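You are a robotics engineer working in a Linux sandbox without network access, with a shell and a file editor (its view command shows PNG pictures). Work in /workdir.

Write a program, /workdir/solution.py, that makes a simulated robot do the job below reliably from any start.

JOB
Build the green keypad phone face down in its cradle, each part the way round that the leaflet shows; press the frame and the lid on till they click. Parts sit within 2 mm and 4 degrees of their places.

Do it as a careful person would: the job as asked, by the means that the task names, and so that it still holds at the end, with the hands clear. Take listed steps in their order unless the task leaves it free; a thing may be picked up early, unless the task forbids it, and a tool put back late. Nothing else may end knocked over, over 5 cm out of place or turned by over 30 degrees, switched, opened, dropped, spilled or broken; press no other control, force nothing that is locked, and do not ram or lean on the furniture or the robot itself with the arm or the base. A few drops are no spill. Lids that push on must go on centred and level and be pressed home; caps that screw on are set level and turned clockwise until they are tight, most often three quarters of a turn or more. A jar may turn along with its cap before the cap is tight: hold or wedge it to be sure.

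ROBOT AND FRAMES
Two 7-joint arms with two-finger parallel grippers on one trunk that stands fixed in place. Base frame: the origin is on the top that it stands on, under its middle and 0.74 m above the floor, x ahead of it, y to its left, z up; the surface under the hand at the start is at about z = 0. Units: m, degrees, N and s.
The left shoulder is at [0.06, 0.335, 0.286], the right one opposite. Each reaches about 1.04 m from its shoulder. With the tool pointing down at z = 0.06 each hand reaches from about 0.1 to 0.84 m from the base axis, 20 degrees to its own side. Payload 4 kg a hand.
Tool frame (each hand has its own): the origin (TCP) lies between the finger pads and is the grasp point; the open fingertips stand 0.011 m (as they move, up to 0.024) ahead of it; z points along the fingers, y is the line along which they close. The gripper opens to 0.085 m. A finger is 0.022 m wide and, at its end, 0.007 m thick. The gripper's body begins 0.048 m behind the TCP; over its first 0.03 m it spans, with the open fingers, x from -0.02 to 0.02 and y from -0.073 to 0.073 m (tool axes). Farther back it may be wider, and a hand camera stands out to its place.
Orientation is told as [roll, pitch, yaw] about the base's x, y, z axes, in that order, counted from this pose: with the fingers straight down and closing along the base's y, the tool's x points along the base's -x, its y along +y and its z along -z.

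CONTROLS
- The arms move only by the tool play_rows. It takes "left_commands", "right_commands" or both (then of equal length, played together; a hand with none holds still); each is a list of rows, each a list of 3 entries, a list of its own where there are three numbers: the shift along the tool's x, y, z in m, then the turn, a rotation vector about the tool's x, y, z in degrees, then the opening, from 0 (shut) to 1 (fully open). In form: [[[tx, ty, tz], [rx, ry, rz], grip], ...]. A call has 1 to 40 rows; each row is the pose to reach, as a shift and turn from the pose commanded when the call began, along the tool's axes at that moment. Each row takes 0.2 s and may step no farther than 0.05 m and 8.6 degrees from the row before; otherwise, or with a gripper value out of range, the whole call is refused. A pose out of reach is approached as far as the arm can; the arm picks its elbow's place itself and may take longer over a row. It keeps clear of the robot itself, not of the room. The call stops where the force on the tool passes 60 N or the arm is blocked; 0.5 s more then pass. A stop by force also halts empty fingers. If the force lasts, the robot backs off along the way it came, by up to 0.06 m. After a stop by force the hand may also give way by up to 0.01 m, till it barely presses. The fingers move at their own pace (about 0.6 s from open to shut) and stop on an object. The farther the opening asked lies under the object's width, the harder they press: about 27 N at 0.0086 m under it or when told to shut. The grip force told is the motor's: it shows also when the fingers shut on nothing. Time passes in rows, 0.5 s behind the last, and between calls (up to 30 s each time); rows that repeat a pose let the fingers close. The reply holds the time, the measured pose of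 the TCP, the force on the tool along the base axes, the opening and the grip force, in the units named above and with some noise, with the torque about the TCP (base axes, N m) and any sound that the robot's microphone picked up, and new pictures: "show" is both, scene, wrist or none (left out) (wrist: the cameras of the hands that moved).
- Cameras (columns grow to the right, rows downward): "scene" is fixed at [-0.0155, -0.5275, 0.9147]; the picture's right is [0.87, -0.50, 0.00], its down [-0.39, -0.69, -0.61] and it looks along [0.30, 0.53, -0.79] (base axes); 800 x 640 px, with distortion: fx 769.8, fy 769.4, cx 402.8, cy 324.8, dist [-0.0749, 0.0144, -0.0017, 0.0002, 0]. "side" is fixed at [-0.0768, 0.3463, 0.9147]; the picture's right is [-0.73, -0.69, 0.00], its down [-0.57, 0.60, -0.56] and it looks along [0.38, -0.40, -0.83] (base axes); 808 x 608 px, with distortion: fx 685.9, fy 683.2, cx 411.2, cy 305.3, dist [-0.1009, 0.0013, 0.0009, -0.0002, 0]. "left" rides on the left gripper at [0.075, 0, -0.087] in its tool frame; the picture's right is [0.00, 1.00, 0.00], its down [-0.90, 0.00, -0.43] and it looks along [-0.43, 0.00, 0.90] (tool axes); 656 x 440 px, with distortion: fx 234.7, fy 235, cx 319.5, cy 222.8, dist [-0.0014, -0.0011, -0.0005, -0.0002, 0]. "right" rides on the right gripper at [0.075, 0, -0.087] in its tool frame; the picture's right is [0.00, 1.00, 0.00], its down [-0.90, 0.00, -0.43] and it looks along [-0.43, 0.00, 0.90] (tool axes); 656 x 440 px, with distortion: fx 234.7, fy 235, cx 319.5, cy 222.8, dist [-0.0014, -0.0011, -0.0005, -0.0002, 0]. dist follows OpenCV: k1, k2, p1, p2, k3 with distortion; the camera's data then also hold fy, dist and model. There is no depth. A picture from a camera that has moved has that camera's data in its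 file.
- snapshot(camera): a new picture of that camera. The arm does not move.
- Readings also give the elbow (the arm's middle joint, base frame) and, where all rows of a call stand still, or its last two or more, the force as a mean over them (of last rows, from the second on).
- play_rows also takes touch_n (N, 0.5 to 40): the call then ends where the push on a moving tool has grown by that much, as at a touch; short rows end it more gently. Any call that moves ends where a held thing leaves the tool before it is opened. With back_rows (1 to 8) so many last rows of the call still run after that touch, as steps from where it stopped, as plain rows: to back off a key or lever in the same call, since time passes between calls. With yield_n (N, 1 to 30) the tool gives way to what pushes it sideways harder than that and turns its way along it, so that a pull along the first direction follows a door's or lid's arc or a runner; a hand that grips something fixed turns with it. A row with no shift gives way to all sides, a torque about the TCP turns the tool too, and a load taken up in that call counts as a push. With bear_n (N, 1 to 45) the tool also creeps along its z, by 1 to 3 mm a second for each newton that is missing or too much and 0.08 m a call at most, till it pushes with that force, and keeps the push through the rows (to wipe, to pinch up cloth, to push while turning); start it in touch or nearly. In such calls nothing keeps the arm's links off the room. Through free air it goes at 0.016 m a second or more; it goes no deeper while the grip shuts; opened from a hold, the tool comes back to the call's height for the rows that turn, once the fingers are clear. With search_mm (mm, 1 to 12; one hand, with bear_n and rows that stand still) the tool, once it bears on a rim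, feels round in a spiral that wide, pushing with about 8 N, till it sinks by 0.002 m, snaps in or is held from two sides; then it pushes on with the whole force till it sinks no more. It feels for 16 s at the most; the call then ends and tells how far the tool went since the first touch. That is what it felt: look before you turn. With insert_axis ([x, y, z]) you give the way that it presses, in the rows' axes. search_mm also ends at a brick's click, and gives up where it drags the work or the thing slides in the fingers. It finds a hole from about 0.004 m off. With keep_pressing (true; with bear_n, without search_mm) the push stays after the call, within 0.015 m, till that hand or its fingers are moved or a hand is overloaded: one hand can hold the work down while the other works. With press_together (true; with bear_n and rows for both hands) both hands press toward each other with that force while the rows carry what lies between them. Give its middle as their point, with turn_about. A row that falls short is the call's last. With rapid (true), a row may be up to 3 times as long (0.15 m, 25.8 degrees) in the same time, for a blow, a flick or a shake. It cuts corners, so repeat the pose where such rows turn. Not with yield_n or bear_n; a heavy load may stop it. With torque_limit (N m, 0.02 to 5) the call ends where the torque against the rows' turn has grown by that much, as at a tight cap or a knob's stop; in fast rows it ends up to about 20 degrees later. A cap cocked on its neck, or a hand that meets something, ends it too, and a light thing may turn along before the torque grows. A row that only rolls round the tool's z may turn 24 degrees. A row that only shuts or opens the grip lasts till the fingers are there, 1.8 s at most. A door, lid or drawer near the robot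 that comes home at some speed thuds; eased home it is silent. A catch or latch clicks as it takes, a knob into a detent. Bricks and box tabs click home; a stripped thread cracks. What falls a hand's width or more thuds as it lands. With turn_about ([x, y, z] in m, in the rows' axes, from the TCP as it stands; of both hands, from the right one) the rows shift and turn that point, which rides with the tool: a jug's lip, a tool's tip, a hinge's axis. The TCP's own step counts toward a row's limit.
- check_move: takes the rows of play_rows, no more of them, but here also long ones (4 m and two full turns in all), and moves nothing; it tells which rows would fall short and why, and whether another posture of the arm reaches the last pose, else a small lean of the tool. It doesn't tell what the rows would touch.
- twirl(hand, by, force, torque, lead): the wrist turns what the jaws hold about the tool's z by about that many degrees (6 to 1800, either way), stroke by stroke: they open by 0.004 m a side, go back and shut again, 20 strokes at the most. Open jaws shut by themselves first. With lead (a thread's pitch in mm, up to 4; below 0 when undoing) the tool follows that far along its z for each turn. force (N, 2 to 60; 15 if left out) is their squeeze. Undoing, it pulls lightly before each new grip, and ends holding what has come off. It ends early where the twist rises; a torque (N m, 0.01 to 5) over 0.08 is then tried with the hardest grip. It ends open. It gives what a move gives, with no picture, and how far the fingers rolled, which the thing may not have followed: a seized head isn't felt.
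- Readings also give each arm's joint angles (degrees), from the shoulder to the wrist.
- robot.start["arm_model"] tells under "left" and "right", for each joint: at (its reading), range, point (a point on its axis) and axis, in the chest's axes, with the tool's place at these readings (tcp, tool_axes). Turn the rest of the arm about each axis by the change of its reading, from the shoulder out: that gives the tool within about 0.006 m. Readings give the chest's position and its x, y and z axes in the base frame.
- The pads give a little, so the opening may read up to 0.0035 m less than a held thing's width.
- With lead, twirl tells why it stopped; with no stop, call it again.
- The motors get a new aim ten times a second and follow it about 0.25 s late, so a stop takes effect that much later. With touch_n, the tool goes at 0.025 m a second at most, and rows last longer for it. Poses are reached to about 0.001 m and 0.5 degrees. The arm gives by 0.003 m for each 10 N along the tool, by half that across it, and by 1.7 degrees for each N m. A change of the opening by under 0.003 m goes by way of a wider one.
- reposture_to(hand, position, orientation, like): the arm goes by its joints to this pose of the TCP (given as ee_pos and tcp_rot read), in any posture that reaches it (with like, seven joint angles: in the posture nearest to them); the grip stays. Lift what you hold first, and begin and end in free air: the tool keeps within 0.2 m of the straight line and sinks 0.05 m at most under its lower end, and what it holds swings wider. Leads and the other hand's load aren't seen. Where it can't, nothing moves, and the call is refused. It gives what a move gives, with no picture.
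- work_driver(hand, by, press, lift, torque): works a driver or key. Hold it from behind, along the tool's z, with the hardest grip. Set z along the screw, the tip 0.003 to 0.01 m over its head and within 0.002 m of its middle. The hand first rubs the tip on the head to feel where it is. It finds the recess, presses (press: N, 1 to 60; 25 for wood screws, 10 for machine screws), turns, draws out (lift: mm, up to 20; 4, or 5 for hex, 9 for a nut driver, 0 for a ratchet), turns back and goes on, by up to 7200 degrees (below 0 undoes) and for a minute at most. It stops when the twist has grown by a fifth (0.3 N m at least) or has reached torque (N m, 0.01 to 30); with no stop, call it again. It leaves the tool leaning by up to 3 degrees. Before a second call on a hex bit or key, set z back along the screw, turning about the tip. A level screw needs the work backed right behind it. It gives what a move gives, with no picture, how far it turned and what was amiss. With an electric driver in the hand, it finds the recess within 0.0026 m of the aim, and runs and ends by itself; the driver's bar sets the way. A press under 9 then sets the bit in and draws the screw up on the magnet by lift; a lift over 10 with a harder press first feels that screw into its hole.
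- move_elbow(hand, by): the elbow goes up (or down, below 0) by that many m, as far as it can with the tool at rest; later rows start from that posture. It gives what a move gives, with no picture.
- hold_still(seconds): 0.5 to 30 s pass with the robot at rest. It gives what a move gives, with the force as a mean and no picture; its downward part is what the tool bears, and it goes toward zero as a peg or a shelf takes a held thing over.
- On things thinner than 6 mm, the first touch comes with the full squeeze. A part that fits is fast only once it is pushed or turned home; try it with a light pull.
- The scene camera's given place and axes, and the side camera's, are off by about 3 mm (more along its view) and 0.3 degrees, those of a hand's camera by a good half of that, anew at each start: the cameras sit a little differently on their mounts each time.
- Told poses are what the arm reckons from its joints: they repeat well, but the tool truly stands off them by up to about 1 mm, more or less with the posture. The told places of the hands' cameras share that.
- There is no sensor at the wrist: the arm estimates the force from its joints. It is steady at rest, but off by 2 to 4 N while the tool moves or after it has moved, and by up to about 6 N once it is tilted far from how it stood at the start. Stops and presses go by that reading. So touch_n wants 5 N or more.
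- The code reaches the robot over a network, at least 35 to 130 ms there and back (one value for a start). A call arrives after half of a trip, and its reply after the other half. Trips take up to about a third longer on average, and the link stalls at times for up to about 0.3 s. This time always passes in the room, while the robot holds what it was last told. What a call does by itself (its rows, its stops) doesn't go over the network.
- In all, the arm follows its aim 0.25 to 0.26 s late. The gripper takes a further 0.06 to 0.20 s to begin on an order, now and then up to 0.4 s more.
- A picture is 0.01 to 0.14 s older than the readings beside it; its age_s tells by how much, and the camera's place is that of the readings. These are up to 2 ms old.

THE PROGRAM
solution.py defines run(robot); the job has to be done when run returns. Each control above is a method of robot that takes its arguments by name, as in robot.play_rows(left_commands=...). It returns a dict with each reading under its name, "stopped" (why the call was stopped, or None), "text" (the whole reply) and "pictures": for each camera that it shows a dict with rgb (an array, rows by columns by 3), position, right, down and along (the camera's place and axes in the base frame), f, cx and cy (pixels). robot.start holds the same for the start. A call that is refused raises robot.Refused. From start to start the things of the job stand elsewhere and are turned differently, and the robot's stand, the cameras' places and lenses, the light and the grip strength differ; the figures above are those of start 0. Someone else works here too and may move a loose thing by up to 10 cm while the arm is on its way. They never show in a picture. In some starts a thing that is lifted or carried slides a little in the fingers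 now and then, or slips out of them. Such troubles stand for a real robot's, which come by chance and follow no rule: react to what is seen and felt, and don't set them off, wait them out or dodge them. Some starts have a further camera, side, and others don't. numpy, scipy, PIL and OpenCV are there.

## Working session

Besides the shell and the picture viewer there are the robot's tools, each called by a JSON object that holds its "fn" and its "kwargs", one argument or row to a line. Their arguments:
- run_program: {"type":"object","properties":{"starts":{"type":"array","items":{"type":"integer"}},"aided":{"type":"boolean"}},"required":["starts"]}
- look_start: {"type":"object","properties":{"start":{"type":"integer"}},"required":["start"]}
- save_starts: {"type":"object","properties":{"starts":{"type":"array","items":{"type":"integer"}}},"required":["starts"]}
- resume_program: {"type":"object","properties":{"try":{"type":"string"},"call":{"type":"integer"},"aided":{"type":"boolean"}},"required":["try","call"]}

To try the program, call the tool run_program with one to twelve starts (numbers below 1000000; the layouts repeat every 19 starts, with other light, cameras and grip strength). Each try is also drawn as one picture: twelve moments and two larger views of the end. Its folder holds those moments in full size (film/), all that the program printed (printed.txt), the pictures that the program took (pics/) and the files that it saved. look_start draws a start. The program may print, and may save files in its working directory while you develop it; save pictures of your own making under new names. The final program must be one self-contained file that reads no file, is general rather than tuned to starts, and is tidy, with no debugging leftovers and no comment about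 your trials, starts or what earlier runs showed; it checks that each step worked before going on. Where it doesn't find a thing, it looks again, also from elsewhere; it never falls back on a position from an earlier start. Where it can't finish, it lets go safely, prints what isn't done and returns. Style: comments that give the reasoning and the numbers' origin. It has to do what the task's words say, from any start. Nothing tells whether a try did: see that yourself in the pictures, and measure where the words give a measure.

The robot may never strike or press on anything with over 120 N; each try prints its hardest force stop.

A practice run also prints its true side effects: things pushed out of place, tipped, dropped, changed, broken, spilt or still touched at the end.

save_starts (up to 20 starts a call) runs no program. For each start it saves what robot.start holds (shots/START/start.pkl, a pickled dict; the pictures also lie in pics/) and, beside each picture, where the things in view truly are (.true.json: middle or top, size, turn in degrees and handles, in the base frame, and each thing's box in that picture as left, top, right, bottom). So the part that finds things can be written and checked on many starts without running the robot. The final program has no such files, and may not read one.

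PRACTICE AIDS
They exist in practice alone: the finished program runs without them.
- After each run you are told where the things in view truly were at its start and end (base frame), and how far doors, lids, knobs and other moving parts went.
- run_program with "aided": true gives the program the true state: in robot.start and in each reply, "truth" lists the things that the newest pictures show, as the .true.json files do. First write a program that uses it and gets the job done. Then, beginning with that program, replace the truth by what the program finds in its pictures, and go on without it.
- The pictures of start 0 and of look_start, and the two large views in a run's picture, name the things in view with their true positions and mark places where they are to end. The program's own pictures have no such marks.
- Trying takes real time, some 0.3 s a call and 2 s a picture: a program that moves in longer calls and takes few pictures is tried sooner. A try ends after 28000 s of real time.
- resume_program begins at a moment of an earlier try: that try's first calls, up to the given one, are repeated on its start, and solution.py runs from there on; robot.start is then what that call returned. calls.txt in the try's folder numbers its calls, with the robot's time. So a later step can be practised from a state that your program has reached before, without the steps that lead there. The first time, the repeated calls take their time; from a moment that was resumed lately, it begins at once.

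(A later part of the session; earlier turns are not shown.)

{"fn": "run_program", "kwargs": {
  "starts": [215,221,316,300,310,319],
  "aided": true
}}

```text
start 215: the program ran to its end; ended at 623 s after 613 calls; force stops 0; side effects: none; picture: runs/034_start215/film.png
truly, at the start (base frame, m): front shell middle [0.319, 0.282, 0.019], turned -103.0 degrees; rubber keypad middle [0.197, 0.309, 0.017], turned -103.0 degrees; small display middle [0.176, 0.217, 0.017], turned -103.0 degrees; earpiece middle [0.225, -0.059, 0.017], turned -97.0 degrees; logic board middle [0.298, 0.19, 0.017], turned -103.0 degrees; round loudspeaker middle [0.269, -0.064, 0.018], turned -97.0 degrees; square camera middle [0.263, -0.12, 0.018], turned -97.0 degrees; vibration motor middle [0.218, -0.114, 0.018], turned -97.0 degrees; slim battery middle [0.252, 0.0, 0.018], turned -97.0 degrees; middle frame middle [0.207, -0.293, 0.006], turned -83.0 degrees; battery lid middle [0.387, -0.177, 0.012], turned 17.0 degrees; keypad phone leaflet middle [0.597, 0.148, 0.133], turned -82.0 degrees; red scrap tray middle [0.31, 0.545, 0.011], turned -90.0 degrees; front parts board middle [0.264, 0.245, 0.008], turned -103.0 degrees; rear parts board middle [0.325, -0.067, 0.008], turned -97.0 degrees; camera leaflet middle [0.609, 0.7, 0.133], turned -90.0 degrees
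truly, at the end (base frame, m): front shell middle [0.35, 0.08, 0.016], turned -90.0 degrees; rubber keypad middle [0.32, 0.08, 0.015], turned -90.0 degrees; small display middle [0.372, 0.079, 0.015], turned -90.0 degrees; earpiece middle [0.405, 0.079, 0.015], turned -90.0 degrees; logic board middle [0.351, 0.079, 0.019], turned -90.0 degrees; round loudspeaker middle [0.376, 0.088, 0.026], turned -99.0 degrees; square camera middle [0.4, 0.08, 0.027], turned -90.0 degrees; vibration motor middle [0.376, 0.064, 0.026], turned -90.0 degrees; slim battery middle [0.328, 0.08, 0.027], turned -90.0 degrees; middle frame middle [0.35, 0.08, 0.022], turned -90.0 degrees; battery lid middle [0.35, 0.08, 0.028], turned -89.0 degrees; keypad phone leaflet middle [0.597, 0.148, 0.133], turned -82.0 degrees; black rubber pad middle [0.14, -0.615, 0.018], turned -90.0 degrees; rear parts board middle [0.325, -0.067, 0.008], turned -97.0 degrees; pink phone body middle [0.24, -0.615, 0.019], turned -90.0 degrees; phone parts board middle [0.24, -0.615, 0.008], turned -90.0 degrees
Trying again: the square camera did not go home.
The phone is built; the frame and the lid have clicked.
calls 613 t 622.6

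start 221: the program ran to its end; ended at 20 s after 35 calls; force stops 0; side effects: none; picture: runs/034_start221/film.png
truly, at the start (base frame, m): front shell middle [0.267, 0.133, 0.019], turned -77.0 degrees; rubber keypad middle [0.145, 0.105, 0.017], turned -77.0 degrees; small display middle [0.165, 0.014, 0.017], turned -77.0 degrees; earpiece middle [0.166, -0.309, 0.017], turned -96.0 degrees; logic board middle [0.287, 0.041, 0.017], turned -77.0 degrees; round loudspeaker middle [0.211, -0.314, 0.018], turned -96.0 degrees; square camera middle [0.205, -0.37, 0.018], turned -96.0 degrees; vibration motor middle [0.16, -0.365, 0.018], turned -96.0 degrees; slim battery middle [0.193, -0.25, 0.018], turned -96.0 degrees; middle frame middle [0.123, -0.454, 0.01], turned -40.0 degrees; battery lid middle [0.284, -0.456, 0.009], turned -154.0 degrees; keypad phone leaflet middle [0.55, -0.222, 0.133], turned -99.0 degrees; rear parts board middle [0.266, -0.316, 0.008], turned -96.0 degrees; white phone screen middle [0.34, -0.815, 0.016], turned -90.0 degrees; pink phone body middle [0.24, -0.815, 0.019], turned -90.0 degrees
truly, at the end (base frame, m): front shell middle [0.267, 0.133, 0.019], turned -77.0 degrees; rubber keypad middle [0.145, 0.105, 0.017], turned -77.0 degrees; small display middle [0.165, 0.014, 0.017], turned -77.0 degrees; earpiece middle [0.166, -0.309, 0.017], turned -96.0 degrees; logic board middle [0.287, 0.041, 0.017], turned -77.0 degrees; round loudspeaker middle [0.211, -0.314, 0.018], turned -96.0 degrees; square camera middle [0.205, -0.37, 0.018], turned -96.0 degrees; vibration motor middle [0.16, -0.365, 0.018], turned -96.0 degrees; slim battery middle [0.193, -0.25, 0.018], turned -96.0 degrees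; middle frame middle [0.123, -0.454, 0.01], turned -40.0 degrees; battery lid middle [0.284, -0.456, 0.009], turned -154.0 degrees; black rubber pad middle [0.14, -0.815, 0.018], turned -90.0 degrees; pink phone body middle [0.24, -0.815, 0.019], turned -90.0 degrees; phone parts board middle [0.24, -0.815, 0.008], turned -90.0 degrees; white phone screen middle [0.34, -0.815, 0.016], turned -90.0 degrees; keypad phone leaflet middle [0.55, -0.222, 0.133], turned -99.0 degrees
Trying again: there is no way for the left hand to its pose.
Trying again: there is no way for the left hand to its pose.
Trying again: there is no way for the left hand to its pose.
Not done: the cradle is not to be seen. Not in place: front shell, earpiece, display, keypad, logic board, middle frame, vibration motor, square camera, loudspeaker, battery, lid
calls 35 t 20.2

start 316: the program ran to its end; ended at 20 s after 53 calls; force stops 0; side effects: none; picture: runs/034_start316/film.png
truly, at the start (base frame, m): front shell middle [0.267, 0.133, 0.019], turned -77.0 degrees; rubber keypad middle [0.145, 0.105, 0.017], turned -77.0 degrees; small display middle [0.165, 0.014, 0.017], turned -77.0 degrees; earpiece middle [0.166, -0.309, 0.017], turned -97.0 degrees; logic board middle [0.287, 0.041, 0.017], turned -77.0 degrees; round loudspeaker middle [0.211, -0.314, 0.018], turned -97.0 degrees; square camera middle [0.205, -0.37, 0.018], turned -97.0 degrees; vibration motor middle [0.16, -0.365, 0.018], turned -97.0 degrees; slim battery middle [0.193, -0.25, 0.018], turned -97.0 degrees; middle frame middle [0.123, -0.454, 0.01], turned -40.0 degrees; battery lid middle [0.284, -0.457, 0.009], turned -154.0 degrees; keypad phone leaflet middle [0.55, -0.222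, 0.133], turned -99.0 degrees; front parts board middle [0.233, 0.077, 0.008], turned -77.0 degrees; white phone screen middle [0.34, -0.815, 0.016], turned -90.0 degrees; rear parts board middle [0.266, -0.316, 0.008], turned -97.0 degrees; pink phone body middle [0.24, -0.815, 0.019], turned -90.0 degrees
truly, at the end (base frame, m): front shell middle [0.267, 0.133, 0.019], turned -77.0 degrees; rubber keypad middle [0.145, 0.105, 0.017], turned -77.0 degrees; small display middle [0.165, 0.014, 0.017], turned -77.0 degrees; earpiece middle [0.166, -0.309, 0.017], turned -97.0 degrees; logic board middle [0.287, 0.041, 0.017], turned -77.0 degrees; round loudspeaker middle [0.211, -0.314, 0.018], turned -97.0 degrees; square camera middle [0.205, -0.37, 0.018], turned -97.0 degrees; vibration motor middle [0.16, -0.365, 0.018], turned -97.0 degrees; slim battery middle [0.193, -0.25, 0.018], turned -97.0 degrees; middle frame middle [0.123, -0.454, 0.01], turned -40.0 degrees; battery lid middle [0.284, -0.457, 0.009], turned -154.0 degrees; black rubber pad middle [0.14, -0.815, 0.018], turned -90.0 degrees; pink phone body middle [0.24, -0.815, 0.019], turned -90.0 degrees; phone parts board middle [0.24, -0.815, 0.008], turned -90.0 degrees; white phone screen middle [0.34, -0.815, 0.016], turned -90.0 degrees; keypad phone leaflet middle [0.55, -0.222, 0.133], turned -99.0 degrees
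Trying again: there is no way for the left hand to its pose.
Trying again: there is no way for the left hand to its pose.
Trying again: there is no way for the left hand to its pose.
Not done: the cradle is not to be seen. Not in place: front shell, earpiece, display, keypad, logic board, middle frame, vibration motor, square camera, loudspeaker, battery, lid
calls 53 t 20.2

start 300: the program ran to its end; ended at 21 s after 53 calls; force stops 0; side effects: none; picture: runs/034_start300/film.png
truly, at the start (base frame, m): front shell middle [0.353, 0.148, 0.019], turned -86.0 degrees; rubber keypad middle [0.228, 0.14, 0.017], turned -86.0 degrees; small display middle [0.234, 0.046, 0.017], turned -86.0 degrees; earpiece middle [0.246, -0.319, 0.017], turned -105.0 degrees; logic board middle [0.359, 0.054, 0.017], turned -86.0 degrees; round loudspeaker middle [0.29, -0.331, 0.018], turned -105.0 degrees; square camera middle [0.275, -0.385, 0.018], turned -105.0 degrees; vibration motor middle [0.232, -0.373, 0.018], turned -105.0 degrees; slim battery middle [0.281, -0.264, 0.018], turned -105.0 degrees; middle frame middle [0.168, -0.447, 0.006], turned 58.0 degrees; battery lid middle [0.219, -0.137, 0.004], turned -1.0 degrees; keypad phone leaflet middle [0.598, -0.125, 0.133], turned -90.0 degrees; front parts board middle [0.311, 0.098, 0.008], turned -86.0 degrees; rear parts board middle [0.344, -0.341, 0.008], turned -105.0 degrees; red scrap tray middle [0.31, 0.345, 0.011], turned -90.0 degrees
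truly, at the end (base frame, m): front shell middle [0.353, 0.148, 0.019], turned -86.0 degrees; rubber keypad middle [0.228, 0.14, 0.017], turned -86.0 degrees; small display middle [0.234, 0.046, 0.017], turned -86.0 degrees; earpiece middle [0.246, -0.319, 0.017], turned -105.0 degrees; logic board middle [0.359, 0.054, 0.017], turned -86.0 degrees; round loudspeaker middle [0.29, -0.331, 0.018], turned -105.0 degrees; square camera middle [0.275, -0.385, 0.018], turned -105.0 degrees; vibration motor middle [0.232, -0.373, 0.018], turned -105.0 degrees; slim battery middle [0.281, -0.264, 0.018], turned -105.0 degrees; middle frame middle [0.168, -0.447, 0.006], turned 58.0 degrees; battery lid middle [0.219, -0.137, 0.004], turned -1.0 degrees; black rubber pad middle [0.14, -0.815, 0.018], turned -90.0 degrees; pink phone body middle [0.24, -0.815, 0.019], turned -90.0 degrees; phone parts board middle [0.24, -0.815, 0.008], turned -90.0 degrees; white phone screen middle [0.34, -0.815, 0.016], turned -90.0 degrees; keypad phone leaflet middle [0.598, -0.125, 0.133], turned -90.0 degrees
Trying again: there is no way for the left hand to its pose.
Trying again: there is no way for the left hand to its pose.
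Trying again: there is no way for the left hand to its pose.
Not done: the cradle is not to be seen. Not in place: front shell, earpiece, display, keypad, logic board, middle frame, vibration motor, square camera, loudspeaker, battery, lid
calls 53 t 20.8

start 310: the program ran to its end; ended at 16 s after 80 calls; force stops 0; side effects: none; picture: runs/034_start310/film.png
truly, at the start (base frame, m): front shell middle [0.319, 0.282, 0.019], turned -103.0 degrees; rubber keypad middle [0.197, 0.309, 0.017], turned -103.0 degrees; small display middle [0.176, 0.217, 0.017], turned -103.0 degrees; earpiece middle [0.225, -0.059, 0.017], turned -97.0 degrees; logic board middle [0.298, 0.19, 0.017], turned -103.0 degrees; round loudspeaker middle [0.269, -0.064, 0.018], turned -97.0 degrees; square camera middle [0.263, -0.12, 0.018], turned -97.0 degrees; vibration motor middle [0.218, -0.114, 0.018], turned -97.0 degrees; slim battery middle [0.252, 0.0, 0.018], turned -97.0 degrees; middle frame middle [0.207, -0.293, 0.006], turned -83.0 degrees; battery lid middle [0.387, -0.177, 0.012], turned 17.0 degrees; rear parts board middle [0.325, -0.067, 0.008], turned -97.0 degrees; keypad phone leaflet middle [0.597, 0.148, 0.133], turned -82.0 degrees; front parts board middle [0.264, 0.245, 0.008], turned -103.0 degrees; red scrap tray middle [0.31, 0.545, 0.011], turned -90.0 degrees
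truly, at the end (base frame, m): front shell middle [0.319, 0.282, 0.019], turned -103.0 degrees; rubber keypad middle [0.197, 0.309, 0.017], turned -103.0 degrees; small display middle [0.176, 0.217, 0.017], turned -103.0 degrees; earpiece middle [0.225, -0.059, 0.017], turned -97.0 degrees; logic board middle [0.298, 0.19, 0.017], turned -103.0 degrees; round loudspeaker middle [0.269, -0.064, 0.018], turned -97.0 degrees; square camera middle [0.263, -0.12, 0.018], turned -97.0 degrees; vibration motor middle [0.218, -0.114, 0.018], turned -97.0 degrees; slim battery middle [0.252, 0.0, 0.018], turned -97.0 degrees; middle frame middle [0.207, -0.293, 0.006], turned -83.0 degrees; battery lid middle [0.387, -0.177, 0.012], turned 17.0 degrees; rear parts board middle [0.325, -0.067, 0.008], turned -97.0 degrees; keypad phone leaflet middle [0.597, 0.148, 0.133], turned -82.0 degrees; front parts board middle [0.264, 0.245, 0.008], turned -103.0 degrees; red scrap tray middle [0.31, 0.545, 0.011], turned -90.0 degrees
Trying again: there is no way for the left hand to its pose.
While letting go, there is no way for the right hand to its pose.
Trying again: there is no way for the left hand to its pose.
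While letting go, there is no way for the right hand to its pose.
Trying again: there is no way for the left hand to its pose.
While letting go, there is no way for the right hand to its pose.
Not done: the cradle is not to be seen. Not in place: front shell, earpiece, display, keypad, logic board, middle frame, vibration motor, square camera, loudspeaker, battery, lid
calls 80 t 15.7

start 319: the program ran to its end; ended at 16 s after 80 calls; force stops 0; side effects: none; picture: runs/034_start319/film.png
truly, at the start (base frame, m): front shell middle [0.353, 0.148, 0.019], turned -86.0 degrees; rubber keypad middle [0.228, 0.14, 0.017], turned -86.0 degrees; small display middle [0.234, 0.046, 0.017], turned -86.0 degrees; earpiece middle [0.246, -0.319, 0.017], turned -105.0 degrees; logic board middle [0.359, 0.054, 0.017], turned -86.0 degrees; round loudspeaker middle [0.29, -0.331, 0.018], turned -105.0 degrees; square camera middle [0.275, -0.385, 0.018], turned -105.0 degrees; vibration motor middle [0.232, -0.373, 0.018], turned -105.0 degrees; slim battery middle [0.281, -0.264, 0.018], turned -105.0 degrees; middle frame middle [0.168, -0.447, 0.006], turned 58.0 degrees; battery lid middle [0.219, -0.137, 0.004], turned -1.0 degrees; front parts board middle [0.311, 0.098, 0.008], turned -86.0 degrees; keypad phone leaflet middle [0.598, -0.125, 0.133], turned -90.0 degrees; rear parts board middle [0.344, -0.341, 0.008], turned -105.0 degrees; red scrap tray middle [0.31, 0.345, 0.011], turned -90.0 degrees
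truly, at the end (base frame, m): front shell middle [0.353, 0.148, 0.019], turned -86.0 degrees; rubber keypad middle [0.228, 0.14, 0.017], turned -86.0 degrees; small display middle [0.234, 0.046, 0.017], turned -86.0 degrees; earpiece middle [0.246, -0.319, 0.017], turned -105.0 degrees; logic board middle [0.359, 0.054, 0.017], turned -86.0 degrees; round loudspeaker middle [0.29, -0.331, 0.018], turned -105.0 degrees; square camera middle [0.275, -0.385, 0.018], turned -105.0 degrees; vibration motor middle [0.232, -0.373, 0.018], turned -105.0 degrees; slim battery middle [0.281, -0.264, 0.018], turned -105.0 degrees; middle frame middle [0.168, -0.447, 0.006], turned 58.0 degrees; battery lid middle [0.219, -0.137, 0.004], turned -1.0 degrees; front parts board middle [0.311, 0.098, 0.008], turned -86.0 degrees; keypad phone leaflet middle [0.598, -0.125, 0.133], turned -90.0 degrees; rear parts board middle [0.344, -0.341, 0.008], turned -105.0 degrees; red scrap tray middle [0.31, 0.345, 0.011], turned -90.0 degrees
Trying again: there is no way for the left hand to its pose.
While letting go, there is no way for the right hand to its pose.
Trying again: there is no way for the left hand to its pose.
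While letting go, there is no way for the right hand to its pose.
Trying again: there is no way for the left hand to its pose.
While letting go, there is no way for the right hand to its pose.
Not done: the cradle is not to be seen. Not in place: front shell, earpiece, display, keypad, logic board, middle frame, vibration motor, square camera, loudspeaker, battery, lid
calls 80 t 16.1
```

```bash
cd /workdir; ls; ls runs | tail -30; cat src/40_arm.py
```

```text
dev
mk.sh
out
pics
runs
shots
solution.py
src
src_v1
src_v2
src_v3
start0
027_start202
027_start203
027_start204
027_start205
027_start207
028_start11
028_start3
028_start6
029_start11
029_start3
029_start6
030_start210
030_start211
030_start212
030_start213
030_start214
030_start215
030_start216
030_start217
030_start218
030_start219
030_start220
030_start221
033_start215
034_start215
034_start221
034_start300
034_start310
034_start316
034_start319

# ------------------------------------------------------------------ the arms

DOWN = turn(y=180)               # the tool with its fingers straight down
PAD_HALF_WIDTH = 11.0
CARRY_HEIGHT = 38.0              # of fingertips and load: the open phone, the tallest thing on the way, is 30 mm high
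UPPER_ARM, FOREARM, WRIST_TO_TCP = 421.0, 314.0, 310.0   # distances between the joints of arm_model
SHOULDER = {"left": np.array([60.0, 335.0, 286.0]), "right": np.array([60.0, -335.0, 286.0])}
OUTWARD = {"left": 1.0, "right": -1.0}

# Balls (x, y, z, radius; tool frame) that cover fingers, knuckles, body, wrist and cameras.
HAND_BALLS = np.array([
    [0, 0, 12, 15], [0, 38, 2, 16], [0, -38, 2, 16], [0, 40, -22, 22], [0, -40, -22, 22], [0, 45, -60, 28],
    [0, -45, -60, 28], [0, 0, -95, 45], [0, 0, -145, 45], [0, 0, -200, 46], [0, 0, -255, 46], [0, 0, -310, 50],
    [78, 0, -98, 30], [55, 25, -170, 30], [55, -25, -170, 30], [-50, 0, -120, 28]], float)
# Capsules (end, end, radius) round the two arm bases and the trunk's foot, plate and pole. They include the distance
# at which the robot stops by itself.
ROBOT_BODY = [((60, 332, 0), (60, 332, 290), 57), ((60, -332, 0), (60, -332, 290), 57), ((0, 0, 0), (0, 0, 20), 52),
              ((-90, 0, 95), (50, 0, 95), 35), ((0, 0, 100), (-170, 0, 900), 20)]
# The other arm's upper arm, as it stands when it is parked.
PARKED = {"left": (SHOULDER["right"], (130, -458, 680), 52), "right": (SHOULDER["left"], (130, 458, 680), 52)}
NO_LOAD = np.zeros((0, 3))


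def tips_height(pose, opening, load=NO_LOAD):
    """The height of the lowest corner of the fingertips, and of a load (points in the tool's frame)."""
    tips = corners((-PAD_HALF_WIDTH, PAD_HALF_WIDTH), (-opening / 2, opening / 2), (tip_reach(opening),))
    return apply(pose, np.vstack([tips, load]))[:, 2].min()


def posture(side, pose, swivel):
    """Span from shoulder to wrist, bend and twist of the wrist, and balls that cover hand and forearm.

    swivel is how far the elbow leans outward from its highest place."""
    wrist = apply(pose, [0, 0, -WRIST_TO_TCP])
    span = norm(wrist - SHOULDER[side])
    line = (wrist - SHOULDER[side]) / span
    foot = np.clip((UPPER_ARM ** 2 - FOREARM ** 2 + span ** 2) / (2 * span), 0, UPPER_ARM - 1)
    up = np.array([0, 0, 1.0]) - line * line[2]
    up /= norm(up)
    lean = np.radians(swivel)
    off_line = up * np.cos(lean) + np.cross(up, line) * OUTWARD[side] * np.sin(lean)
    elbow = SHOULDER[side] + foot * line + np.sqrt(UPPER_ARM ** 2 - foot ** 2) * off_line
    forearm = (wrist - elbow) / norm(wrist - elbow)
    tool_y, tool_z = pose[:3, 1], pose[:3, 2]
    hinge = np.cross(tool_z, forearm)
    bend = np.degrees(np.arctan2(norm(hinge), forearm @ tool_z))
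    twist = np.degrees(np.arctan2(np.cross(hinge, tool_y) @ tool_z, hinge @ tool_y))
    centres = np.vstack([apply(pose, HAND_BALLS[:, :3]), np.linspace(elbow, wrist, 5)])
    return span, bend, twist, centres, np.r_[HAND_BALLS[:, 3], [48.0] * 5]


def straight(start, goal, step, turn_step=8.0, extra_turns=0):
    """Poses from start to goal: a straight line, the heading turning evenly (by extra full turns if asked)."""
    swing = wrap(heading(goal) - heading(start))
    rest = rotvec(between(turn(z=swing) @ start, goal))
    swing += 360 * extra_turns
    way = goal[:3, 3] - start[:3, 3]
    count = int(np.ceil(max(1, norm(way) / step, (abs(swing) + norm(rest)) / turn_step)))
    poses = []
    for share in np.arange(1, count + 1) / count:
        pose = turn(z=swing * share) @ start @ turn(*(rest * share))
        pose[:3, 3] = start[:3, 3] + way * share
        poses.append(pose)
    return poses


def arc(side, start, goal, extra_turns=0):
    """Like straight, but the wrist swings round the shoulder, so that it never comes nearer than at the ends."""
    def wrist_spot(pose):
        x, y, _ = apply(pose, [0, 0, -WRIST_TO_TCP]) - SHOULDER[side]
        return complex(x, y)

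    first, last = np.log(wrist_spot(start)), np.log(wrist_spot(goal))
    for step in (36.0, 28.0, 20.0, 12.0):
        poses = straight(start, goal, step, step * 2 / 9, extra_turns)
        for index, pose in enumerate(poses, 1):
            offset = np.exp(first + (last - first) * index / len(poses)) - wrist_spot(pose)
            pose[:2, 3] += offset.real, offset.imag
        if max(norm(b[:3, 3] - a[:3, 3]) for a, b in zip([start] + poses, poses)) < 45:   # a row may step 50 mm
            break
    return poses


def upright(pose):
    """The pose with the same wrist spot, heading and height whose fingers point straight down."""
    x, y, _ = apply(pose, [0, 0, -WRIST_TO_TCP])
    return shift(x, y, pose[2, 3]) @ turn(z=heading(pose)) @ DOWN


class Room:
    """What the arms must keep off: the robot's own body and the leaflet."""

    def __init__(self):
        # The leaflet's foot is the line x = a + b y. Until it is seen it is taken to stand close.
        self.leaflet_foot = (450.0, 0.0)

    def clearance(self, side, centres, radii):
        gaps = []
        for start, end, radius in ROBOT_BODY + [PARKED[side]]:
            start, axis = np.array(start, float), np.subtract(end, start)
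            share = np.clip((centres - start) @ axis / (axis @ axis), 0, 1)
            gaps.append(np.linalg.norm(centres - start - share[:, None] * axis, axis=1) - radius)
        # The leaflet's face leans back by 30 degrees.
        a, b = self.leaflet_foot
        gaps.append((a + b * centres[:, 1] - centres[:, 0]) * 0.866 + centres[:, 2] * 0.5)
        return float((np.array(gaps) - radii).min())

    def margin(self, side, pose, load=NO_LOAD, twist_limit=165):
        """The least spare (mm or degrees) to any limit of the arm or to an obstacle; below 0 the pose is barred."""
        best = -np.inf
        for swivel in (10, 30):
            span, bend, twist, centres, radii = posture(side, pose, swivel)
            # Things on the table are up to 25 mm high; only the fingers (the first five balls) go down among them.
            over_table = (centres[:, 2] - radii)[5:].min() - 25
            clear = self.clearance(side, np.vstack([centres, apply(pose, load)]), np.r_[radii, np.zeros(len(load))]) - 5
            # The elbow's range of 2 to 145 degrees allows spans of 243 to 735 mm.
            joints = span - 250, 724 - span, 2 * (110 - bend), 2 * (bend - 6), 2 * (twist_limit - abs(twist))
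            best = max(best, min(over_table, clear, *joints))
        return best

    def routes(self, side, start, goal, twist, opening, load=NO_LOAD, height=CARRY_HEIGHT):
        """A few ways, each with its margin: first the clear ones, the plainest ahead, then those that are tight.
        Fingertips and load cross at the height asked, or else at one that clears the table."""
        def raised(pose, z):
            return shift(z=max(0.0, z - tips_height(pose, opening, load))) @ pose

        def at_hub(y):   # open space in front of the trunk, where the hand can turn
            return lambda pose: shift(330, y * OUTWARD[side], pose[2, 3]) @ turn(z=heading(pose)) @ DOWN

        def margin(poses):   # the twist on the way depends on where the elbow is, which the robot knows better
            return min(self.margin(side, pose, load, np.inf) for pose in poses)

        tight, enough = [], min(margin([start, goal]) - 3, 10)
        heights = dict.fromkeys((height, 150.0, CARRY_HEIGHT))
        for z, hubs, uprightly in itertools.product(heights, ([], [at_hub(30)], [at_hub(-170)]), (0, 1)):
            ends = [start, raised(start, z)], [goal, raised(goal, z)]
            for detour, end in itertools.product([upright] * uprightly + hubs, ends):
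                end.append(raised(detour(end[-1]), z))
            stops = ends[0] + ends[1][::-1]
            ways = []
            for extra in (0, 1, -1):
                poses = [pose for index, (a, b) in enumerate(zip(stops, stops[1:]), 1) if not np.allclose(a, b)
                         for pose in arc(side, a, b, extra * (index == len(ends[0])))] or [goal]
                twists = np.unwrap([twist] + [posture(side, pose, 20)[2] for pose in poses], period=360)
                ways.append((abs(twists[-1]), poses))
            # The last joint cannot pass +-175 degrees, so only one sense of turning ends inside its range.
            poses = min(ways, key=lambda way: way[0])[1]
            spare = margin(poses)
            if spare >= enough:
                yield poses, spare
            elif spare > min(enough, 0) - 12:   # the balls are about so much larger than the hand
                tight.append((poses, spare))
        yield from sorted(tight, key=lambda way: -way[1])


class Arm:
    def __init__(self, robot, side, room):
        self.robot, self.side, self.room = robot, side, room
        self.mount, self.gain = TOLD_MOUNT, None  # the camera's true place and its colour balance, once measured
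        self.parked = False
        self.opening = FULL_OPENING               # as asked
        self.heard = ""
        self.read(robot.start)
        self.aim = self.pose.copy()               # the commanded pose, from which rows count

    def read(self, reply):
        roll, pitch, yaw = reply[self.side + "_tcp_rot"]
        place = shift(*np.multiply(reply[self.side + "_ee_pos"], 1000))
        self.pose = place @ turn(z=yaw) @ turn(y=pitch) @ turn(x=roll) @ DOWN
        self.width = reply[self.side + "_gripper_width"] * 1000
        self.squeeze = reply[self.side + "_finger_force"]
        self.force = np.array(reply[self.side + "_force"])
        self.joints = reply[self.side + "_joint angles"]
        self.heard += str(reply.get("heard") or "")
        self.reply = reply

    def ask(self, control, **arguments):
        try:
            return control(**arguments)
        except self.robot.Refused as refusal:
            raise OutOfReach(f"the robot refused a move ({refusal})") from None

    def holds(self):
        return self.squeeze > 3 and self.width > max(2, self.opening)

    def rows(self, poses):
        grip = float(np.clip(self.opening / FULL_OPENING, 0, 1))
        steps = [between(self.aim, pose) for pose in poses]
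        return {self.side + "_commands": [[(step[:3, 3] / 1000).tolist(), rotvec(step).tolist(), grip] for step in steps]}

    def reaches(self, poses):
        """Whether the robot expects to get through these poses. It checks 40 at the most, but they may be far apart."""
        fewer = poses[::-1][::len(poses) // 40 + 1][::-1]
        return "fall short" not in self.ask(self.robot.check_move, **self.rows(fewer))["text"]

    def send(self, poses, **options):
        self.read(self.ask(self.robot.play_rows, **self.rows(poses), show="none", **options))
        self.aim = self.pose.copy() if self.reply["stopped"] or "bear_n" in options else poses[-1]
        return self.reply["stopped"]

    def misses(self, distance, angle):
        miss = between(self.aim, self.pose)
        return norm(miss[:3, 3]) > distance or norm(rotvec(miss)) > angle

    def play(self, poses):
        """Go through the poses in free air."""
        self.parked, loaded = False, self.holds()
        # 18 rows keep a call's turn under 180 degrees, where a rotation vector would flip.
        for first in range(0, len(poses), 18):
            stopped = self.send(poses[first:first + 18])
            if stopped or self.misses(20, 6):
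                break
        if not stopped and self.misses(1.3, 0.8):   # after a fast swing the arm may still be catching up
            stopped = self.send([self.aim] * 2)
        if not stopped and self.misses(1.3, 0.8) and not self.misses(20, 6):
            # Rows are relative, so an aim that was taken from a reading drifts off on a long way.
            self.aim = self.pose.copy()
            stopped = self.send(straight(self.aim, poses[-1], 10) + poses[-1:])
        if loaded and not self.holds():
            raise Trouble("the part has slipped out of the fingers")
        if "left the tool" in str(stopped):   # fingers that were only pressed against something report that too
            nearest = min(range(len(poses)), key=lambda index: norm(between(self.pose, poses[index])[:3, 3]))
            self.play(straight(self.aim, poses[nearest], 10) + poses[nearest + 1:])
        elif stopped or self.misses(4, 2.5):
            self.aim = self.pose.copy()
            raise OutOfReach(f"the {self.side} hand did not get to its pose ({stopped or 'the arm fell short'})")

    def feel(self, goal, step=1.0, force=6.0):
        """Go toward the goal until something is touched; tells whether it was. The force reading wanders by 4 N."""
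        self.parked = False
        return bool(self.send(straight(self.aim, goal, step)[-40:], touch_n=force))

    def move(self, goal, step=30.0):
        self.play(straight(self.aim, goal, step))

    def rise(self, height, step=10.0):
        self.move(shift(z=height) @ self.aim, step)

    def settle(self, goal, tolerance=0.35):
        """Come down onto a pose until it is met closely. The joints stick, so the hand lands some 0.3 mm off and
        ignores small corrections: it has to lift and land anew."""
        for _ in range(5):
            over = shift(z=3) @ goal
            self.play(straight(self.aim, over, 10) + [over, goal, goal])
            miss = self.pose[:3, 3] - goal[:3, 3]
            if norm(miss * (1, 1, 0.7)) < tolerance:
                return
            self.aim = shift(*miss / 2) @ self.aim   # part of a miss comes back each time

    def set_opening(self, opening):
        self.opening = opening
        self.send([self.aim] * 2)

    def freest(self, poses):
        """The first of these poses with 5 mm to spare, else the one with the most."""
        return max(poses, key=lambda pose: min(self.room.margin(self.side, pose), 5))

    def travel(self, goal, **options):
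        twist, opening = self.joints[6] * OUTWARD[self.side], min(self.opening, self.width)
        for poses, _ in self.room.routes(self.side, self.aim, goal, twist, opening, **options):
            if self.reaches(poses):
                return self.play(poses)
        raise OutOfReach(f"there is no way for the {self.side} hand to its pose")

    def park(self):
        """Swing out to the side with the elbow up, which leaves the whole table to the other arm."""
        if self.parked:
            return
        outward = OUTWARD[self.side]
        self.travel(shift(150, 720 * outward, 200) @ turn(z=180 + 77 * outward) @ DOWN, height=140)
        if self.joints[1] < 0:   # with the shoulder bent over backward its first joint would soon meet its end
            self.aim = self.pose.copy()
            self.read(self.ask(self.robot.reposture_to, hand=self.side, position=self.reply[self.side + "_ee_pos"],
                               orientation=self.reply[self.side + "_tcp_rot"], like=[-77, 20, 0, 104, 0, 57, 0]))
        self.read(self.ask(self.robot.move_elbow, hand=self.side, by=0.3))
        self.parked = True

    def snapshot(self):
        """A picture with the pose and the opening that it was taken at."""
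        return self.robot.snapshot(camera=self.side)["pictures"][self.side], self.pose, self.width

    def look(self):
        return View(*self.snapshot(), self.mount, self.gain)

    def calibrate(self, snapshots):
        """Colour balance and mount of the camera, from pictures of the mat with the fingers wide open."""
        self.gain = colour_gain([picture for picture, _, _ in snapshots])
        self.mount = find_mount([View(*snapshot, TOLD_MOUNT, self.gain) for snapshot in snapshots])
```

```bash
cd /workdir; cat src/10_head.py; cat dev/hook.py; cat mk.sh; cat dev/c2.py; cat dev/short.py
```

```text
import collections
import copy
import itertools

import cv2
import numpy as np
from scipy.spatial.transform import Rotation


# ------------------------------------------------------------------ poses

def shift(x=0.0, y=0.0, z=0.0):
    pose = np.eye(4)
    pose[:3, 3] = x, y, z
    return pose


def turn(x=0.0, y=0.0, z=0.0):
    """The pose that turns by this rotation vector."""
    pose = np.eye(4)
    pose[:3, :3] = Rotation.from_rotvec([x, y, z], degrees=True).as_matrix()
    return pose


def rotvec(pose):
    return Rotation.from_matrix(pose[:3, :3]).as_rotvec(degrees=True)


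def apply(pose, points):
    return np.asarray(points, float) @ pose[:3, :3].T + pose[:3, 3]


def between(a, b):
    """Pose b as seen from pose a."""
    return np.linalg.inv(a) @ b


def heading(pose):
    """Direction of a pose's x axis in the table plane (its y axis is read: that stays level when a tool leans)."""
    return np.degrees(np.arctan2(-pose[0, 1], pose[1, 1]))


def wrap(angle, period=360.0):
    return (angle + period / 2) % period - period / 2


def norm(vector):
    return float(np.linalg.norm(vector))


class Trouble(Exception):
    """A step did not work out; the text says what was seen or felt."""


class OutOfReach(Trouble):
    """The arm did not get to a pose."""


# ---- development logging
import pickle, time, traceback
np.set_printoptions(precision=2, suppress=True, linewidth=200)
_N={'front shell':SHELL,'earpiece':EARPIECE,'small display':DISPLAY,'rubber keypad':KEYPAD,'logic board':LOGIC_BOARD,'middle frame':FRAME,'vibration motor':MOTOR,'square camera':CAMERA,'round loudspeaker':LOUDSPEAKER,'slim battery':BATTERY,'battery lid':LID}
_L=[]; _T={}; _V=[]
class _R:
    def __init__(s,r): s._r=r; s.start=r.start; s.Refused=r.Refused; s.n=0; s.t=0
    def __getattr__(s,k):
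        f=getattr(s._r,k)
        def g(**kw):
            r=f(**kw); s.n+=1
            for t in r.get('truth',[]) or []: _T[t['name']]=dict(t,call=s.n)
            s.t=r.get('t',s.t)
            if k=='check_move':
                if 'short' in r['text']: _L.append(dict(kind='veto',n=s.n,text=r['text'],kw=kw))
            elif k!='snapshot': _L.append(dict(kind='call',n=s.n,f=k,kw=kw,reply={a:b for a,b in r.items() if a not in('pictures','truth')},truth={t['name']:(t['centre'],t['yaw'],t.get('tilt'),t['foot_top_z']) for t in r.get('truth',[]) or [] if t['name'] in _N}))
            return r
        return g
_vi=View.__init__
def _init(self,*a):
    _vi(self,*a); self.id=len(_V); _V.append((dict({k:x for k,x in a[0].items() if k!='rgb'},png=cv2.imencode('.png',a[0]['rgb'])[1].tobytes()),)+a[1:]+(dict(_T),))
View.__init__=_init
def _note(job,tag,part,views,pose,a,b):
    arm=job.arm
    _L.append(dict(kind='note',tag=tag,part=part.name,views=[v.id for v in views],pose=np.copy(pose),a=a,b=b,n=_rob.n,t=_rob.t,truth=dict(_T),side=arm.side,tool=arm.pose.copy(),aim=arm.aim.copy(),cradle=None if job.cradle is None else job.cradle.copy(),built={k.name:v.copy() for k,v in job.built.items()},lying={k.name:v.copy() for k,v in job.lying.items()},force=arm.force,width=arm.width))
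Job.note=_note
_run=run
def run(robot):
    global _rob
    _rob=_R(robot)
    for t in robot.start.get('truth',[]) or []: _T[t['name']]=t
    try: _run(_rob)
    except Exception: print(traceback.format_exc()[-900:])
    print('calls',_rob.n,'t',_rob.t)
    pickle.dump((_L,_V),open('log.pkl','wb'))
#!/bin/sh
cd /workdir
if [ "$1" = final ]; then
  cat src/*.py | python -c "
import sys,re
s=sys.stdin.read()
s=s.replace('''    def note(self, *args):\n        pass\n\n''','')
s=re.sub(r'^ *self\.note\(.*\n','',s,flags=re.M)
open('solution.py','w').write(s)"
else cat src/*.py dev/hook.py > solution.py; fi
python -c "import ast;ast.parse(open('solution.py').read())"; wc -l solution.py
from rep import *
L,V=load(sys.argv[1]); a,b=int(sys.argv[2]),int(sys.argv[3])
for e in L:
    if a<=e['n']<=b:
        if e['kind']=='call':
            r=e['reply']; sd='left' if 'left_commands' in e['kw'] or e['kw'].get('hand')=='left' else 'right'
            rows=e['kw'].get(sd+'_commands',[])
            print(e['n'],e['f'][:4],sd[0],len(rows),np.round(np.array(r[sd+'_ee_pos'])*1000).astype(int),np.round(r[sd+'_tcp_rot']).astype(int),'J',np.round(r[sd+'_joint angles']).astype(int),'E',np.round(np.array(r[sd+'_elbow'])*1000).astype(int),str(r['stopped'] or '')[:60],r['text'].split('\n')[0][:200] if len(sys.argv)>4 else '')
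        else: print('    ',e['tag'],e['part'],np.round(e['pose'][:3,3]),'%.0f'%heading(e['pose']), 'aim',np.round(e['aim'][:3,3]),'%.0f'%heading(e['aim']))
from rep import *
for r in sorted(glob.glob('/workdir/runs/*/log.pkl')):
    if r.split('/')[3][:3] not in sys.argv[1:]: continue
    try: L,V=pickle.load(open(r,'rb'))
    except Exception: continue
    last=None
    for e in L:
        if e['kind']=='call':
            for l in e['reply']['text'].split('\n'):
                if 'out of reach' in l and '(' in l:
                    sd=l.split()[0]; k=l[l.index('can:')+4:][:170]
                    if (sd,e['reply'][sd+'_ee_pos'][0]//0.005)!=last: print(r.split('/')[3][-9:],e['n'],sd[0],np.round(np.array(e['reply'][sd+'_ee_pos'])*1000).astype(int),np.round(e['reply'][sd+'_tcp_rot']).astype(int),np.round(e['reply'][sd+'_joint angles']).astype(int),k)
                    last=(sd,e['reply'][sd+'_ee_pos'][0]//0.005)
```

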